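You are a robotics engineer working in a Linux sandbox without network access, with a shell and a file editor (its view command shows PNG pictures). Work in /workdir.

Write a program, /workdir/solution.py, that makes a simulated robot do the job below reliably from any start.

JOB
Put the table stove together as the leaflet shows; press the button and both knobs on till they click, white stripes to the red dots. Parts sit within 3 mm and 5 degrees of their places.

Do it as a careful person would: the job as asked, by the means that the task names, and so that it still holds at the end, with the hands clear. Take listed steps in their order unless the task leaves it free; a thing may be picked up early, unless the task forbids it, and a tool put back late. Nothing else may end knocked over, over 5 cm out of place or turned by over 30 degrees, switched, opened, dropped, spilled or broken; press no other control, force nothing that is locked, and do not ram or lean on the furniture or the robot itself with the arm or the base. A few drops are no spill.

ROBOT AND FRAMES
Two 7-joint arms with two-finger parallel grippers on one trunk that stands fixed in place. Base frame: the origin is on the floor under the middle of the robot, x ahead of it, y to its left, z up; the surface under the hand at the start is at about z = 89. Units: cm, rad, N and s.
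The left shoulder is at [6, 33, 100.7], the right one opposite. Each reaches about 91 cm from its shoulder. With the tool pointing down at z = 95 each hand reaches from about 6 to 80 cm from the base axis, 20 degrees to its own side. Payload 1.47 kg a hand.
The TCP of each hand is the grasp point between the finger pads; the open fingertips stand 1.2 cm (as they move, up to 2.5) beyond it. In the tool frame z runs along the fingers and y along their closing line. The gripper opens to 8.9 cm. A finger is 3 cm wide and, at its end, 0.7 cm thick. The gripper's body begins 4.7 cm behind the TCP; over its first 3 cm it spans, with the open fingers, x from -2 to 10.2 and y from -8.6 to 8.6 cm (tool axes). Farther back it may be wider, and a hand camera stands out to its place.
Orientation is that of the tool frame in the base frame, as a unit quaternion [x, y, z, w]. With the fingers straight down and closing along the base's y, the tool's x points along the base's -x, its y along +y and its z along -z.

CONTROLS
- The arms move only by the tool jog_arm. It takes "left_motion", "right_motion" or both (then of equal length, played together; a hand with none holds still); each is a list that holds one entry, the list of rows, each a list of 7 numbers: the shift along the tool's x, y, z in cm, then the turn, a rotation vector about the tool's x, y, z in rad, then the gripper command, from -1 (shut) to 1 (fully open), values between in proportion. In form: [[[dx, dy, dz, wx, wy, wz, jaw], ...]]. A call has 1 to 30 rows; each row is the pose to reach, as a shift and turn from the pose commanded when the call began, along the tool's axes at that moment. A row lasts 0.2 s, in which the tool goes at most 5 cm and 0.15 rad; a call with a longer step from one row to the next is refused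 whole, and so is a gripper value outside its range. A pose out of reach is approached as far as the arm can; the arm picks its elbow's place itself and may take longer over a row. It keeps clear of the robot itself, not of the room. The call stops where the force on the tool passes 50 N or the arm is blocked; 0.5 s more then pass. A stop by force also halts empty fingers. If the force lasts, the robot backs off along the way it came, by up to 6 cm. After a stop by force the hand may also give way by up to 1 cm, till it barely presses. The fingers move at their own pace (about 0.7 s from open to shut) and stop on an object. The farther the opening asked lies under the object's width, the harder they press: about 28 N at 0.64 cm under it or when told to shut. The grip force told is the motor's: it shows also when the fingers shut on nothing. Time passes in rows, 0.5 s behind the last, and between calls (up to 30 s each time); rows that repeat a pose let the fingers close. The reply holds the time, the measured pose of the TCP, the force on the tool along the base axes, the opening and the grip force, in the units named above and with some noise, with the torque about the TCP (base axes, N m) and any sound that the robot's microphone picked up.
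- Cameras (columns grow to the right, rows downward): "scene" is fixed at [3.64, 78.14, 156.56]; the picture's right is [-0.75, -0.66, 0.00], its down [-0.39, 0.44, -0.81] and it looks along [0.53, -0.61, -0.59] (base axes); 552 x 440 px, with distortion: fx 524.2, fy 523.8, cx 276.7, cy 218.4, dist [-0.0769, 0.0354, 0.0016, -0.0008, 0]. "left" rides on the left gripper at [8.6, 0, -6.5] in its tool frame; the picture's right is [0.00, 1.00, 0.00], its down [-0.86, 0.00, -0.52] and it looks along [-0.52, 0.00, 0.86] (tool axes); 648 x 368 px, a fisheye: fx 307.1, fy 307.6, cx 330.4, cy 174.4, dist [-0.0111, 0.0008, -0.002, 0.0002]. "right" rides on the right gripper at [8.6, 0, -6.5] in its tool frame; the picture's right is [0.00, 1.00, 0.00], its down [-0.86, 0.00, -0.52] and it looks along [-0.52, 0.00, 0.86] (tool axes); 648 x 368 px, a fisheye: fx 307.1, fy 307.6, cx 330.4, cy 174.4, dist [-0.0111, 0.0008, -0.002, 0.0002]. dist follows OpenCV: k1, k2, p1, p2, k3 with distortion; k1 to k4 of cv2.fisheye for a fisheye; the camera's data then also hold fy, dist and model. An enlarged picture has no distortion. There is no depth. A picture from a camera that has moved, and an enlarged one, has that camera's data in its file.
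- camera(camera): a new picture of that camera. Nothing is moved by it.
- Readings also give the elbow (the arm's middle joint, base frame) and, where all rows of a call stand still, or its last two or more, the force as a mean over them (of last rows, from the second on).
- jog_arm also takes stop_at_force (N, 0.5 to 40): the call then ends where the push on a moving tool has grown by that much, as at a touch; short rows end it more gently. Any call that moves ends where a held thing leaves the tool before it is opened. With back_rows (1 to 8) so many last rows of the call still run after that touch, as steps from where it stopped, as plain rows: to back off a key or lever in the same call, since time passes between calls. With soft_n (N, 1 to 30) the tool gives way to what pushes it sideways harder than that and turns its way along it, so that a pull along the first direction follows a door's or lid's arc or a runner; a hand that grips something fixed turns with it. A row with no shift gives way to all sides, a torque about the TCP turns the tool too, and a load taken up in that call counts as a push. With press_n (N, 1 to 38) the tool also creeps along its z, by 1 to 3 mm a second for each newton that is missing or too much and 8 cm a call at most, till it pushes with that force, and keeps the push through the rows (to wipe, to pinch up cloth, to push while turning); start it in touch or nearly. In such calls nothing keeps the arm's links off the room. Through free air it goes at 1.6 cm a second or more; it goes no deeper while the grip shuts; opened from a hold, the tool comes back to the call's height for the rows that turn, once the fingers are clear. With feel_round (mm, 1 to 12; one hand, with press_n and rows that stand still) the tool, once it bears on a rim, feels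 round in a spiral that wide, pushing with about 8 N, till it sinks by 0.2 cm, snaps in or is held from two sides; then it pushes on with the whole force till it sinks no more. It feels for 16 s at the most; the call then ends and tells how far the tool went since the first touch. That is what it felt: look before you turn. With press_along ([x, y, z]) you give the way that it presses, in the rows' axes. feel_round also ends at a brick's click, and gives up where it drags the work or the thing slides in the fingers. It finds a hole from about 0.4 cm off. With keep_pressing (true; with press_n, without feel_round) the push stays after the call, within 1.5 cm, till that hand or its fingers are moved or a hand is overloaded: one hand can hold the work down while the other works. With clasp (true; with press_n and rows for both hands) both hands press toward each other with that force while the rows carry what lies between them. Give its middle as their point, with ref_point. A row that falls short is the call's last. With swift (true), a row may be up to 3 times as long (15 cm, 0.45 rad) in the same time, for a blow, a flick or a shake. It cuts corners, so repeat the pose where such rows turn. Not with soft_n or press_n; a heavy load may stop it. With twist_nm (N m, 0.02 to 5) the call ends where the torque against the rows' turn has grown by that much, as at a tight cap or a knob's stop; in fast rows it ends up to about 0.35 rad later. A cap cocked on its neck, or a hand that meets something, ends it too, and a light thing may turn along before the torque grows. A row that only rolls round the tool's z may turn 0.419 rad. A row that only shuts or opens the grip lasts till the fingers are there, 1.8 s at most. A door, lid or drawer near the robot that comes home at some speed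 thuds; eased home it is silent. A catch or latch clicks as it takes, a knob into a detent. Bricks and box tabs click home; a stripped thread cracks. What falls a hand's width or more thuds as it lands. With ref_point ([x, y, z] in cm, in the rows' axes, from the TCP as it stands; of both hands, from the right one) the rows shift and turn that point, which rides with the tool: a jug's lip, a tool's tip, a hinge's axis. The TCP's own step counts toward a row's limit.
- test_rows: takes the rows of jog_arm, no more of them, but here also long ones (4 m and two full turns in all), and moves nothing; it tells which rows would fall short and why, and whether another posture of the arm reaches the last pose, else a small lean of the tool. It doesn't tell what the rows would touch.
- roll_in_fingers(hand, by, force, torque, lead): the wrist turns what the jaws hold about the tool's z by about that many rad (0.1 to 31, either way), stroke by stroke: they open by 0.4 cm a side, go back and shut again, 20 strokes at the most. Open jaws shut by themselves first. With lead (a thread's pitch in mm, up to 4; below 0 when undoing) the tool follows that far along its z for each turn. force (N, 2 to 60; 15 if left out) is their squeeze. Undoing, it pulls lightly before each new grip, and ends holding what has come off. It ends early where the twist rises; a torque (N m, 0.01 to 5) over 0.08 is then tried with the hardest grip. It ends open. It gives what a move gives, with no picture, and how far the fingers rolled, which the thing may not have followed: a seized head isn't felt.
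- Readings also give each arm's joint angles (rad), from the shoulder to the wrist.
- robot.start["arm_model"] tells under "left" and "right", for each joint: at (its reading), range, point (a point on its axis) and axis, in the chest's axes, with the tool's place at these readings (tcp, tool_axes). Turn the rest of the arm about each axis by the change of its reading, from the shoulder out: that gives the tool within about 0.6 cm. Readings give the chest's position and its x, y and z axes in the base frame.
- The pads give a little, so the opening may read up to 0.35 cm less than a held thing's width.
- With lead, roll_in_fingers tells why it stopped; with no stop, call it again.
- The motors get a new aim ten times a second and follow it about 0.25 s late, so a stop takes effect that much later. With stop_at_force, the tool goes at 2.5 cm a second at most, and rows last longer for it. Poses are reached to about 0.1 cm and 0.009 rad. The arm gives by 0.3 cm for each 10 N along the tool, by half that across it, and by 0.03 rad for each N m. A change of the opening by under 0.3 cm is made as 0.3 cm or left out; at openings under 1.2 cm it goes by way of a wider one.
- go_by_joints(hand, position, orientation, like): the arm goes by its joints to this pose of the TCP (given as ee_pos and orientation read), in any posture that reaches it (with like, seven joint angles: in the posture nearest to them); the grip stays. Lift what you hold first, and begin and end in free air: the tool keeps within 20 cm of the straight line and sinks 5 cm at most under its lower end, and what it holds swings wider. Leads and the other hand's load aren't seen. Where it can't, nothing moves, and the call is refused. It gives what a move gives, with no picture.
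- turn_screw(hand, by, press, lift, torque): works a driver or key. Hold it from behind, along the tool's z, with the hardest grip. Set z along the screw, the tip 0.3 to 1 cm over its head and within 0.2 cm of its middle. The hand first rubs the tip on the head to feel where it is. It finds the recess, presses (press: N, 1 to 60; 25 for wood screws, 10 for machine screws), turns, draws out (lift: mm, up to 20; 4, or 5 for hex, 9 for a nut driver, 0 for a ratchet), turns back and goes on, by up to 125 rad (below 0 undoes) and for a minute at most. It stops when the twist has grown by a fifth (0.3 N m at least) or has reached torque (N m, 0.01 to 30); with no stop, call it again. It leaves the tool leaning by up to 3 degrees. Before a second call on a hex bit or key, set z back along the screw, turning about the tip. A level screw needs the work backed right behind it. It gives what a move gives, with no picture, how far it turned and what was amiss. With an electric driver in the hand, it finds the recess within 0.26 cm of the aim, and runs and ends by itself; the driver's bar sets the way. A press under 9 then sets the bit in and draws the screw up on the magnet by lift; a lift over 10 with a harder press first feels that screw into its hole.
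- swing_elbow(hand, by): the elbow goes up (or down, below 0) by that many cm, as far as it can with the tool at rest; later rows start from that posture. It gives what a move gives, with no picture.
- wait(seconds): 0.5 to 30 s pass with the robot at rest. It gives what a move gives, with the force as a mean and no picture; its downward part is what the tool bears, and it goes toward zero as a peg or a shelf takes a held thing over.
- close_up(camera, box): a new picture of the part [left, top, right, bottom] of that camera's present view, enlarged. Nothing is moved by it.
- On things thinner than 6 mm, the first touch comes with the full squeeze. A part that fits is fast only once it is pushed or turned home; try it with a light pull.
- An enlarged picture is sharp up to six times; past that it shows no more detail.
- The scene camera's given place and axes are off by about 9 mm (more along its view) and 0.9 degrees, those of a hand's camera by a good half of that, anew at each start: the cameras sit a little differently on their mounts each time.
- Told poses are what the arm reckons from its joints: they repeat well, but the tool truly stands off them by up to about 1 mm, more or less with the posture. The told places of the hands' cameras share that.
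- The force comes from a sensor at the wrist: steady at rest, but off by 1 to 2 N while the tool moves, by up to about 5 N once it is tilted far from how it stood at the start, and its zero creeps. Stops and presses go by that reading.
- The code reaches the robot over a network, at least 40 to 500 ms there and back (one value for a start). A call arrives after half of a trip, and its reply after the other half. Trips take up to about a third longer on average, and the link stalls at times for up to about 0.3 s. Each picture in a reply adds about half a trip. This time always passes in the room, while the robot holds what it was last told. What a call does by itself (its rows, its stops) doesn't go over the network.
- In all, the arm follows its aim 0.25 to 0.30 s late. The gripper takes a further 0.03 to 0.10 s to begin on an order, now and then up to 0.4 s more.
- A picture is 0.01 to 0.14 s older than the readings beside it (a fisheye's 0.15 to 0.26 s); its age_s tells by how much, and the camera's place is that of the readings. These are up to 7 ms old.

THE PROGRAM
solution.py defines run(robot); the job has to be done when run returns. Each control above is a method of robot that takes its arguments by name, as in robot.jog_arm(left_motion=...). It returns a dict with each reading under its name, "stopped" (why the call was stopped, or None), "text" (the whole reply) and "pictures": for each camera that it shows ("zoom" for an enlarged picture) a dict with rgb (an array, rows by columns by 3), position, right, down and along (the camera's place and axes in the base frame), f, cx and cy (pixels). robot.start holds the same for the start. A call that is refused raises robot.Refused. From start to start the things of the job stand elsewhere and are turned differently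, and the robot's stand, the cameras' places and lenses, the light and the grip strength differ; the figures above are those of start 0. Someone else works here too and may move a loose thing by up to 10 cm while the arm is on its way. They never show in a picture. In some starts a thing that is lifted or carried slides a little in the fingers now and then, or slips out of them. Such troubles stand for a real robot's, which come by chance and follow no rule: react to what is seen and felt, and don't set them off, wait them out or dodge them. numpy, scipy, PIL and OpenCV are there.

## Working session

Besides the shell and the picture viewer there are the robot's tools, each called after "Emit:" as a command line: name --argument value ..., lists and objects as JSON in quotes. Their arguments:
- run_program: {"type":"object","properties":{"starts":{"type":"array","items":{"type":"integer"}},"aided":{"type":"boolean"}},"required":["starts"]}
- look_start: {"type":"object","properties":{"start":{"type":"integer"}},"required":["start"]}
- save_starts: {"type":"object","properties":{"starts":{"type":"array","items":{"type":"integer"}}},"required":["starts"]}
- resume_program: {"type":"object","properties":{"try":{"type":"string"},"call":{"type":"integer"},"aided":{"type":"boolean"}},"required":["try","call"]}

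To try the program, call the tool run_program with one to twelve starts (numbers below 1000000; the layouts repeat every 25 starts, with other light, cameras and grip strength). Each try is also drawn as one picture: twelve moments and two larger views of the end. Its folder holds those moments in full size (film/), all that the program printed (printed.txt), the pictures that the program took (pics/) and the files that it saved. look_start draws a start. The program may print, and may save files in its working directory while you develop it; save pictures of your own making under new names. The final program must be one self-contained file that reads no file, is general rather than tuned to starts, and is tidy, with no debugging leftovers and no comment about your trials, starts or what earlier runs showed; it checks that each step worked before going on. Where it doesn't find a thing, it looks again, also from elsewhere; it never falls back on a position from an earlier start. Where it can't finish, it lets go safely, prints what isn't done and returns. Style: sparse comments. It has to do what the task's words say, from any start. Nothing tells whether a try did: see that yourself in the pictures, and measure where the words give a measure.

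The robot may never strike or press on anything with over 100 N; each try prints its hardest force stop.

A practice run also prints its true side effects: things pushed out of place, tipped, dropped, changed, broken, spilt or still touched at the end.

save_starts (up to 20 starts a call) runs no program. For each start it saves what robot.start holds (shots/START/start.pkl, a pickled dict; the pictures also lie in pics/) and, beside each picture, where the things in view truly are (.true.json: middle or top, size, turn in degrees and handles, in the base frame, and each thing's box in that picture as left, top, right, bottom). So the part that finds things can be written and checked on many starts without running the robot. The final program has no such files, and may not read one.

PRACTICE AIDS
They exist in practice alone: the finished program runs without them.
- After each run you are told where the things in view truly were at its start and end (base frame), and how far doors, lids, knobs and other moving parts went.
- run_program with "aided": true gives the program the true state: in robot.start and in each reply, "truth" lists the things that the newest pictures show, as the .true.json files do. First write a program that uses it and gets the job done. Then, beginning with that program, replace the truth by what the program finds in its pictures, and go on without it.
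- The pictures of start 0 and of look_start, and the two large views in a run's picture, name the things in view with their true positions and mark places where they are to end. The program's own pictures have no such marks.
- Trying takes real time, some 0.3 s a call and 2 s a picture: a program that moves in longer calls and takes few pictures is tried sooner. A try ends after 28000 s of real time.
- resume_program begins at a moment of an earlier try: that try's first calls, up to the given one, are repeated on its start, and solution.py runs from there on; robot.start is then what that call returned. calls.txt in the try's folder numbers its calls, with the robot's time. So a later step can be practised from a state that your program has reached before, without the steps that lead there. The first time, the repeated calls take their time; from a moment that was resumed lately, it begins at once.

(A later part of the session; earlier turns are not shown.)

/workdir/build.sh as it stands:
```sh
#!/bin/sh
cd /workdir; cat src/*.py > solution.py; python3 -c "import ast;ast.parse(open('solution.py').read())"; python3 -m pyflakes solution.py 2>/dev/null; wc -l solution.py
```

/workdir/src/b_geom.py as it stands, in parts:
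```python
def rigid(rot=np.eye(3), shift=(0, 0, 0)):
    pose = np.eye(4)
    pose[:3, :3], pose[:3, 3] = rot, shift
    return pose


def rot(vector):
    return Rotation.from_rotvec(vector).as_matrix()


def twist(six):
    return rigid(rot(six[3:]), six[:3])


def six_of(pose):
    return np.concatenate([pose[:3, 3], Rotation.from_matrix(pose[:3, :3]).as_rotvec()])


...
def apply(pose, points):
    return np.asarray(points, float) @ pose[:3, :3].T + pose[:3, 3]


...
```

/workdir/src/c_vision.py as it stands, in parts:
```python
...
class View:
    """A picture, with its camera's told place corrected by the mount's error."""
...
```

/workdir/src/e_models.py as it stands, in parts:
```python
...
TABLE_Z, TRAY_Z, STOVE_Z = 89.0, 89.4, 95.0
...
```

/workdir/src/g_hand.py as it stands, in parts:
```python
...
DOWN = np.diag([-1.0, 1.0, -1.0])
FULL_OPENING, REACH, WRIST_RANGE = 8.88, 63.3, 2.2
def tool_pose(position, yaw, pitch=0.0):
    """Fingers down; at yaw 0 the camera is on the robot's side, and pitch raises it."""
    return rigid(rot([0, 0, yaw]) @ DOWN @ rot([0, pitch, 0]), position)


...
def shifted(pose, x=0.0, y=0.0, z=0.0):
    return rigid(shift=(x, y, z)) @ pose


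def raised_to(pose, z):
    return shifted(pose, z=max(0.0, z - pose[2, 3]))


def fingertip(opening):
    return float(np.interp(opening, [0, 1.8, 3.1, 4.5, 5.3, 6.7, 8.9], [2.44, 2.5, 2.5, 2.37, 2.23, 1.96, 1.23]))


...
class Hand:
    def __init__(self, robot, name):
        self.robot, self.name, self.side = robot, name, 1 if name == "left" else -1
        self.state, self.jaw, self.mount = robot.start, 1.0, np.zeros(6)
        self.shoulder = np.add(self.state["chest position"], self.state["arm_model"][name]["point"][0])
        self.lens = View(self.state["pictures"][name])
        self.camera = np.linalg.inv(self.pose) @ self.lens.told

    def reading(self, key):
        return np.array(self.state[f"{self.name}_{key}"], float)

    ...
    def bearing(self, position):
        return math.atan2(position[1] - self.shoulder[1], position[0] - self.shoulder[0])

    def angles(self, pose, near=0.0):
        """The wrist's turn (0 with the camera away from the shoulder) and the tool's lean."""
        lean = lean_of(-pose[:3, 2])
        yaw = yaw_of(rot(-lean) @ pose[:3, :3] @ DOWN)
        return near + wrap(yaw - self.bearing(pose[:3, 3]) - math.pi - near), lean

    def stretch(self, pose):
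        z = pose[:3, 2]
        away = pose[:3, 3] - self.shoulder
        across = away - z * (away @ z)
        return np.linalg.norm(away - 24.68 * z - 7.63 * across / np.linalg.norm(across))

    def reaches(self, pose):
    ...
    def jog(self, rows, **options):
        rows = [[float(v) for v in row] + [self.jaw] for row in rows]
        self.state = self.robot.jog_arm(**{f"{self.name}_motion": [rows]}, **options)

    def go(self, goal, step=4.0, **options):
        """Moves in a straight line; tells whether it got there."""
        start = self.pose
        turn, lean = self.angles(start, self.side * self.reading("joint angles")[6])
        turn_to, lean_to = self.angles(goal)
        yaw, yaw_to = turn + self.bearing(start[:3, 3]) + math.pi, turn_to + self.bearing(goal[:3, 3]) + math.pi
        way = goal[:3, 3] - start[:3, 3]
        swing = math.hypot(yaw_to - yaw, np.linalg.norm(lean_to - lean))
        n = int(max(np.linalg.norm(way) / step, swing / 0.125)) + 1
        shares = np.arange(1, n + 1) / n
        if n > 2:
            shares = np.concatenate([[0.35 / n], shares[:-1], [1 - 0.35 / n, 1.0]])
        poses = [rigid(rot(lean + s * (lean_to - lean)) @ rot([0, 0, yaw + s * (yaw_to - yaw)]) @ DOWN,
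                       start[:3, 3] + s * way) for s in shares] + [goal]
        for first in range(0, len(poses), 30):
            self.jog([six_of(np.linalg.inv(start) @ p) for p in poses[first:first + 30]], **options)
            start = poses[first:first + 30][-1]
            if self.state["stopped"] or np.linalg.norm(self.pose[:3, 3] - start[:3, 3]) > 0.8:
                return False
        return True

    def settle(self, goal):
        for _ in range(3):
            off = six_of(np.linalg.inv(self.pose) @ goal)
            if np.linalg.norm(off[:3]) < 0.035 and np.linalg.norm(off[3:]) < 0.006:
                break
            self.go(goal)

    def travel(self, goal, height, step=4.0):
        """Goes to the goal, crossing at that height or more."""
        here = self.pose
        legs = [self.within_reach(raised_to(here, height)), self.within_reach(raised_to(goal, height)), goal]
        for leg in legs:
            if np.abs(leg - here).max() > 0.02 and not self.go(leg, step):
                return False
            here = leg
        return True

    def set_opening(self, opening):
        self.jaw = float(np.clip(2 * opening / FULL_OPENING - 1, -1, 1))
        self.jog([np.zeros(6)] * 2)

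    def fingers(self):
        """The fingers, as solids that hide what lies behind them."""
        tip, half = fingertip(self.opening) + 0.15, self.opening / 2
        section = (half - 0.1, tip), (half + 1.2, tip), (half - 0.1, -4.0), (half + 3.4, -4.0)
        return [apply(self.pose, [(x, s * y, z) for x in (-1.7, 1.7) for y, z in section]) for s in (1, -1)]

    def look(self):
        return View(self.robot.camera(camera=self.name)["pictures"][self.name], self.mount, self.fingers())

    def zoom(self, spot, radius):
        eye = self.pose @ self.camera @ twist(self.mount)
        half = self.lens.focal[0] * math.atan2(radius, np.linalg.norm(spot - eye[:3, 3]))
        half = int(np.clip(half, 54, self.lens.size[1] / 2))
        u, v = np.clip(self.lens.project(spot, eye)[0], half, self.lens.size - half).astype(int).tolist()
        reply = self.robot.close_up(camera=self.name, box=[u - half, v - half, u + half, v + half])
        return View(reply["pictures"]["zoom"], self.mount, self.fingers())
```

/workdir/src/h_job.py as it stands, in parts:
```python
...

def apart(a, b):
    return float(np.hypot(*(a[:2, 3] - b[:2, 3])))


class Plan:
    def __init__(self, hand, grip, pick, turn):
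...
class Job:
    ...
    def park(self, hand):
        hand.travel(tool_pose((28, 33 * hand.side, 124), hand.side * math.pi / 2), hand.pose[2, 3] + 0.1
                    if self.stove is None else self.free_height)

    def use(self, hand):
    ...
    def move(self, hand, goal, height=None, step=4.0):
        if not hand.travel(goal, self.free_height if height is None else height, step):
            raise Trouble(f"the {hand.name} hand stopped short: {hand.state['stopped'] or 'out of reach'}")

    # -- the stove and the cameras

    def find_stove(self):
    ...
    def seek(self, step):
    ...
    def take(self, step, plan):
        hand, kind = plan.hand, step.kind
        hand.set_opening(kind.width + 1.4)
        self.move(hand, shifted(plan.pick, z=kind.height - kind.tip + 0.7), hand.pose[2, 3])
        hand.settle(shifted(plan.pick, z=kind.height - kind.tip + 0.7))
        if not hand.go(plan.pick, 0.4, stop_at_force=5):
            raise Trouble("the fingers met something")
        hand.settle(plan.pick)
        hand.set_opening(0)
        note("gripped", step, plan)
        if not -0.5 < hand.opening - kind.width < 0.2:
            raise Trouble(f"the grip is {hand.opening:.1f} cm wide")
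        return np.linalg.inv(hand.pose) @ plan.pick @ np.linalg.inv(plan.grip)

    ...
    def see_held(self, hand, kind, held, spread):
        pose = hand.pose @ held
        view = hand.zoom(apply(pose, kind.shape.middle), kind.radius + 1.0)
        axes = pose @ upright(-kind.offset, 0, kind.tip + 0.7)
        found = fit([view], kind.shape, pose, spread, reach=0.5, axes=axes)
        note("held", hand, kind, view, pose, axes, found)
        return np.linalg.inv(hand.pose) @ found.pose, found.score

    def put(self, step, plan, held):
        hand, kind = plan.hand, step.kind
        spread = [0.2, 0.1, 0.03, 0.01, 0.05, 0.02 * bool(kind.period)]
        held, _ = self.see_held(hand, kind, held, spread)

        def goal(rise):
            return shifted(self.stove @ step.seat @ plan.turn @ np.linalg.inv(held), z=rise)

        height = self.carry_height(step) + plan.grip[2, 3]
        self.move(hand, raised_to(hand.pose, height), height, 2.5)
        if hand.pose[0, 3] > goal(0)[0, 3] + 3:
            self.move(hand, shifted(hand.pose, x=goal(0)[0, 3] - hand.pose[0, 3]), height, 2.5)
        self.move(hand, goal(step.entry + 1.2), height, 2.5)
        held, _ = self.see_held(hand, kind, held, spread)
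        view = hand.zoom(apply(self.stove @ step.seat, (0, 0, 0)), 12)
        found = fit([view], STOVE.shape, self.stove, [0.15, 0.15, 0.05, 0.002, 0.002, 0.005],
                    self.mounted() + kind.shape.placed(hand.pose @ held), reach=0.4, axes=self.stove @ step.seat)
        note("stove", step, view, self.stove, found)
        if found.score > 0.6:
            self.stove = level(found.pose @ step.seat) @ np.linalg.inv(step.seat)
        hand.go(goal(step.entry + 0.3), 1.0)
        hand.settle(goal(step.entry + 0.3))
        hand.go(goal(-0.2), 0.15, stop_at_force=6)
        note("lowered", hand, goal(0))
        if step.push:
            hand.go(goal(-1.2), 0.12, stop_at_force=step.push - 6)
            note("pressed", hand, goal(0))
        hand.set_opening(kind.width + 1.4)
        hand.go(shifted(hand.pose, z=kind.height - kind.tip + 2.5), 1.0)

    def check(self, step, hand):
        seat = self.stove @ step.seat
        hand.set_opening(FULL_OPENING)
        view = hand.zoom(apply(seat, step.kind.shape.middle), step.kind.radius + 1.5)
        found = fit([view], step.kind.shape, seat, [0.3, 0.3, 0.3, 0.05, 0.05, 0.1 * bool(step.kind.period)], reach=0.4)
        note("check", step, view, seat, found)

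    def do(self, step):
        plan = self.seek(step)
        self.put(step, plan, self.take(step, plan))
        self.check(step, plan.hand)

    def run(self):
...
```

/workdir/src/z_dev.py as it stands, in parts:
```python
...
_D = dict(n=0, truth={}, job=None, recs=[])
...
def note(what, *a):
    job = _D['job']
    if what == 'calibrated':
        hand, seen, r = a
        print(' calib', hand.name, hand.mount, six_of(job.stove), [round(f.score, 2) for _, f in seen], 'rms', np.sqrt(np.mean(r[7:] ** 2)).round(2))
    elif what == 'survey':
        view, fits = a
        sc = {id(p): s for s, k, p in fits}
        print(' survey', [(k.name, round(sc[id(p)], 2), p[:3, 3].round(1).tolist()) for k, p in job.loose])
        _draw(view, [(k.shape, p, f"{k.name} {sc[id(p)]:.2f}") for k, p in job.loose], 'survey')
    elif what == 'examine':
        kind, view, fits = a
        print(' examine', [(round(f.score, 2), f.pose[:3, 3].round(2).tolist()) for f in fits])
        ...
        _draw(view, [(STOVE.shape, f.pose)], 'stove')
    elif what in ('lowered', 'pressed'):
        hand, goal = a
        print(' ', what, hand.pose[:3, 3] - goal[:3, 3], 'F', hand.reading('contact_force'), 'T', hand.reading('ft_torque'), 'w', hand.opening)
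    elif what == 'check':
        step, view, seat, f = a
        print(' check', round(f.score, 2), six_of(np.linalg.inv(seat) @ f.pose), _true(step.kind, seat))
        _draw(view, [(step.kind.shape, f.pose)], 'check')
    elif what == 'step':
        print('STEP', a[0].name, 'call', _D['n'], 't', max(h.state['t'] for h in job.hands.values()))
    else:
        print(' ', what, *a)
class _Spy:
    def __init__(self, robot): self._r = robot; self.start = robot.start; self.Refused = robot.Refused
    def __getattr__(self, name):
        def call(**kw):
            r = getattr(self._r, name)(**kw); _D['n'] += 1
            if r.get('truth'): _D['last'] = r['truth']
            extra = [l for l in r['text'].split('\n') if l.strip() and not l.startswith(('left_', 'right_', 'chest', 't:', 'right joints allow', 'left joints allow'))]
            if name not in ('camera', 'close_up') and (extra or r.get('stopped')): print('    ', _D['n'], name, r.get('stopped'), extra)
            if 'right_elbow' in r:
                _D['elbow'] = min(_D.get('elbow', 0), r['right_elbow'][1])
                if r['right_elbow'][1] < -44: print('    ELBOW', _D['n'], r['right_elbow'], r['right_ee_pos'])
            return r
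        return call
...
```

View /workdir/tmp/m.png

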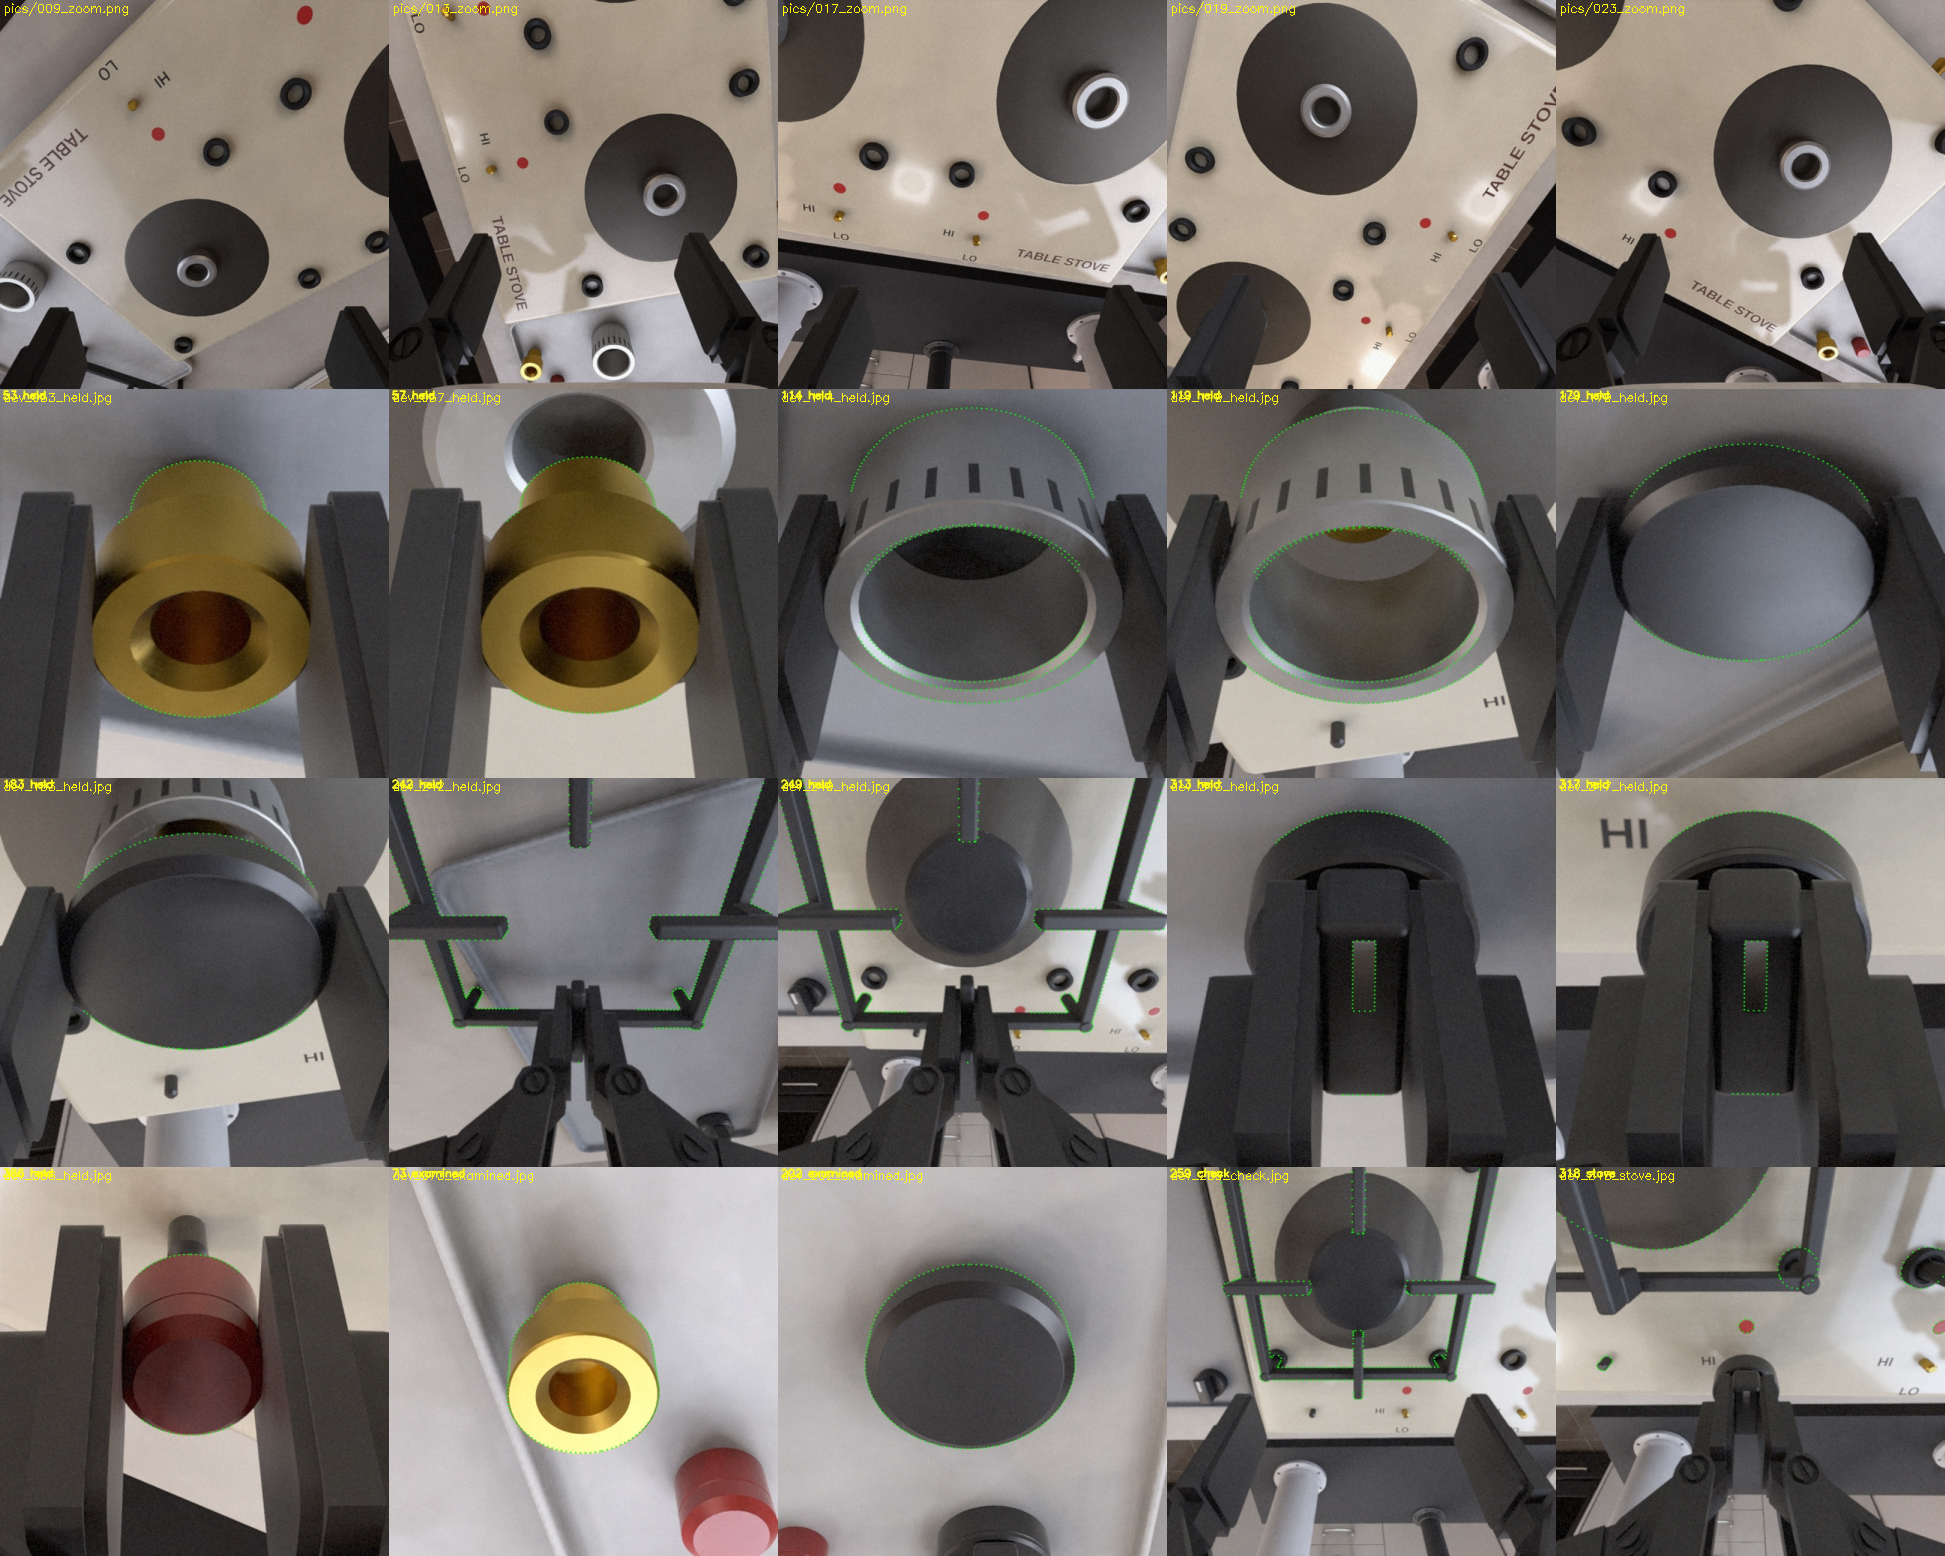

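```bash
cd /workdir; python3 - <<'E'
p='/workdir/src/g_hand.py'; s=open(p).read()
s=s.replace('''        self.camera = np.linalg.inv(self.pose) @ self.lens.told
''','''        self.camera = np.linalg.inv(self.pose) @ self.lens.told
        self.aim = self.pose
''')
a=s.index('    def go(self'); b=s.index('    def travel(')
s=s[:a]+'''    def go(self, goal, step=4.0, **options):
        """Moves in a straight line; tells whether it got there."""
        start = self.aim
        turn, lean = self.angles(start, self.side * self.reading("joint angles")[6])
        turn_to, lean_to = self.angles(goal)
        yaw, yaw_to = turn + self.bearing(start[:3, 3]) + math.pi, turn_to + self.bearing(goal[:3, 3]) + math.pi
        way = goal[:3, 3] - start[:3, 3]
        swing = math.hypot(yaw_to - yaw, np.linalg.norm(lean_to - lean))
        n = int(max(np.linalg.norm(way) / step, swing / 0.125)) + 1
        shares = np.arange(1, n + 1) / n
        if n > 2 and step > 1:
            shares = np.concatenate([[0.35 / n], shares[:-1], [1 - 0.35 / n, 1.0]])
        poses = [rigid(rot(lean + s * (lean_to - lean)) @ rot([0, 0, yaw + s * (yaw_to - yaw)]) @ DOWN,
                       start[:3, 3] + s * way) for s in shares] + [goal]
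        for first in range(0, len(poses), 30):
            part = poses[first:first + 30]
            self.jog([six_of(np.linalg.inv(self.aim) @ p) for p in part], **options)
            off = six_of(np.linalg.inv(part[-1]) @ self.pose)
            if self.state["stopped"] or np.linalg.norm(off[:3]) > 0.8 or np.linalg.norm(off[3:]) > 0.06:
                self.aim = self.pose
                return False
            # The pose that the arm holds as commanded isn't told, so it is reckoned along.
            self.aim = part[-1] @ twist(off * (0 if options else 0.35))
        return True

    def settle(self, goal):
        for _ in range(2):
            if apart(self.pose, goal) > 0.07:
                self.aim = self.aim @ twist(0.7 * six_of(np.linalg.inv(self.aim) @ self.pose))
                self.go(goal)

    def elbow_sag(self):
        """How far the elbow stands below the highest place that it could swing to."""
        tool, elbow = self.pose, self.reading("elbow") - self.shoulder
        line = self.wrist(tool) / self.stretch(tool)
        across = elbow - line * (elbow @ line)
        return np.linalg.norm(across) * math.sqrt(1 - line[2] ** 2) - across[2]

    def raise_elbow(self):
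        sag = self.elbow_sag()
        if sag > 0.8:
            self.state = self.robot.swing_elbow(hand=self.name, by=float(sag + 1))
            self.aim = self.pose

'''+s[b:]
s=s.replace('''    def stretch(self, pose):
        z = pose[:3, 2]
        away = pose[:3, 3] - self.shoulder
        across = away - z * (away @ z)
        return np.linalg.norm(away - 24.68 * z - 7.63 * across / np.linalg.norm(across))
''','''    def wrist(self, pose):
        z = pose[:3, 2]
        away = pose[:3, 3] - self.shoulder
        across = away - z * (away @ z)
        return away - 24.68 * z - 7.63 * across / np.linalg.norm(across)

    def stretch(self, pose):
        return np.linalg.norm(self.wrist(pose))
''')
s=s.replace('''        here = self.pose
        legs =''','''        here = self.aim
        legs =''')
s=s.replace('''            here = leg
        return True''','''            here = leg
        return True''')
s=s.replace('''        self.jaw = float(np.clip(2 * opening / FULL_OPENING - 1, -1, 1))
        self.jog([np.zeros(6)] * 2)''','''        jaw = float(np.clip(2 * opening / FULL_OPENING - 1, -1, 1))
        if jaw != self.jaw:
            self.jaw = jaw
            self.jog([np.zeros(6)] * 2)''')
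s=s.replace('''def fingertip(''','''def apart(a, b):
    return float(np.hypot(*(a[:2, 3] - b[:2, 3])))


def fingertip(''')
s=s.replace('''        return View(reply["pictures"]["zoom"], self.mount, self.fingers())
''','''        view = View(reply["pictures"]["zoom"], self.mount, self.fingers())
        note("zoom", self, view)
        return view

    def pose_in(self, view):
        return view.told @ np.linalg.inv(self.camera)
''')
open(p,'w').write(s)
p='/workdir/src/h_job.py'; s=open(p).read()
s=s.replace('''def apart(a, b):
    return float(np.hypot(*(a[:2, 3] - b[:2, 3])))


''','')
s=s.replace('''        hand.travel(tool_pose((28, 33 * hand.side, 124), hand.side * math.pi / 2), hand.pose[2, 3] + 0.1
                    if self.stove is None else self.free_height)
''','''        self.move(hand, tool_pose((32, 33 * hand.side, 120), hand.side * 2.4), STOVE_Z + 10)
''')
s=s.replace('''{hand.state['stopped'] or 'out of reach'}")
''','''{hand.state['stopped'] or 'out of reach'}")
        if goal[2, 3] > STOVE_Z + 8:
            hand.raise_elbow()
''')
s=s.replace('''        hand.settle(shifted(plan.pick, z=kind.height - kind.tip + 0.7))
''','').replace('''        hand.settle(plan.pick)
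''','')
s=s.replace('''        pose = hand.pose @ held
        view = hand.zoom(apply(pose, kind.shape.middle), kind.radius + 1.0)
''','''        view = hand.zoom(apply(hand.pose @ held, kind.shape.middle), kind.radius + 1.0)
        pose = hand.pose_in(view) @ held
''').replace('return np.linalg.inv(hand.pose) @ found.pose, found.score','return np.linalg.inv(hand.pose_in(view)) @ found.pose, found.score')
s=s.replace('raised_to(hand.pose, height), height, 2.5)','raised_to(hand.aim, height), height, 2.5)\n        self.see_held(hand, kind, held, spread)').replace('shifted(hand.pose, x=goal','shifted(hand.aim, x=goal').replace('shifted(hand.pose, z=kind.height','shifted(hand.aim, z=kind.height')
s=s.replace('''        hand.settle(goal(step.entry + 0.3))
''','''        hand.settle(goal(step.entry + 0.3))
        self.see_held(hand, kind, held, spread)
''')
s=s.replace('''        plan = self.seek(step)
        self.put(step, plan, self.take(step, plan))
        self.check(step, plan.hand)
''','''        for _ in range(3):
            try:
                plan = self.seek(step)
                self.put(step, plan, self.take(step, plan))
                return self.check(step, plan.hand)
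            except Trouble as trouble:
                print("TROUBLE", trouble)
                note("trouble", self.busy)
                self.busy.set_opening(step.kind.width + 1.4)
                self.busy.go(raised_to(self.busy.aim, self.free_height))
                self.busy.set_opening(FULL_OPENING)
''')
open(p,'w').write(s)
p='/workdir/src/z_dev.py'; s=open(p).read()
s=s.replace("'rms', np.sqrt(np.mean(r[7:] ** 2)).round(2))","'rms', np.sqrt(np.mean(r[7:].reshape(-1, 6) ** 2, axis=1)).round(1))")
s=s.replace('''    elif what == 'step':''','''    elif what == 'zoom':
        hand, view = a
        d = six_of(np.linalg.inv(hand.pose) @ hand.pose_in(view))
        if np.linalg.norm(d[:3]) > 0.08 or np.linalg.norm(d[3:]) > 0.005: print('    moving', _D['n'], d)
    elif what == 'trouble':
        job.robot.wait(seconds=2)
        r = job.robot.camera(camera='scene')
        for t in r.get('truth') or []: print('      ', t['name'], t['centre'], t['yaw'], t['tilt'])
        a[0].look()
    elif what == 'step':''')
s=s.replace('''            if name not in ('camera', 'close_up') and (extra or r.get('stopped')): print('    ', _D['n'], name, r.get('stopped'), extra)''','''            extra = ['TOUCH' if 'changed by as much as was asked' in l else l for l in extra]
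            if name not in ('camera', 'close_up') and (extra or r.get('stopped')): print('    ', _D['n'], name, extra)
            if name == 'swing_elbow': print('    swing', kw, job_elbow(kw['hand']), '->', r[kw['hand'] + '_elbow'], r[kw['hand'] + '_ee_pos'])''')
s=s.replace('''if r['right_elbow'][1] < -44: print''','''if r['right_elbow'][1] < -44 and 'right_motion' in kw: print''')
s=s.replace('class _Spy:','''def job_elbow(name):
    return [h for h in _D['job'].hands.values() if h.name == name][0].reading('elbow')
class _Spy:''')
open(p,'w').write(s)
E
./build.sh; python3 -c "import solution"
```

```text
1047 solution.py
```

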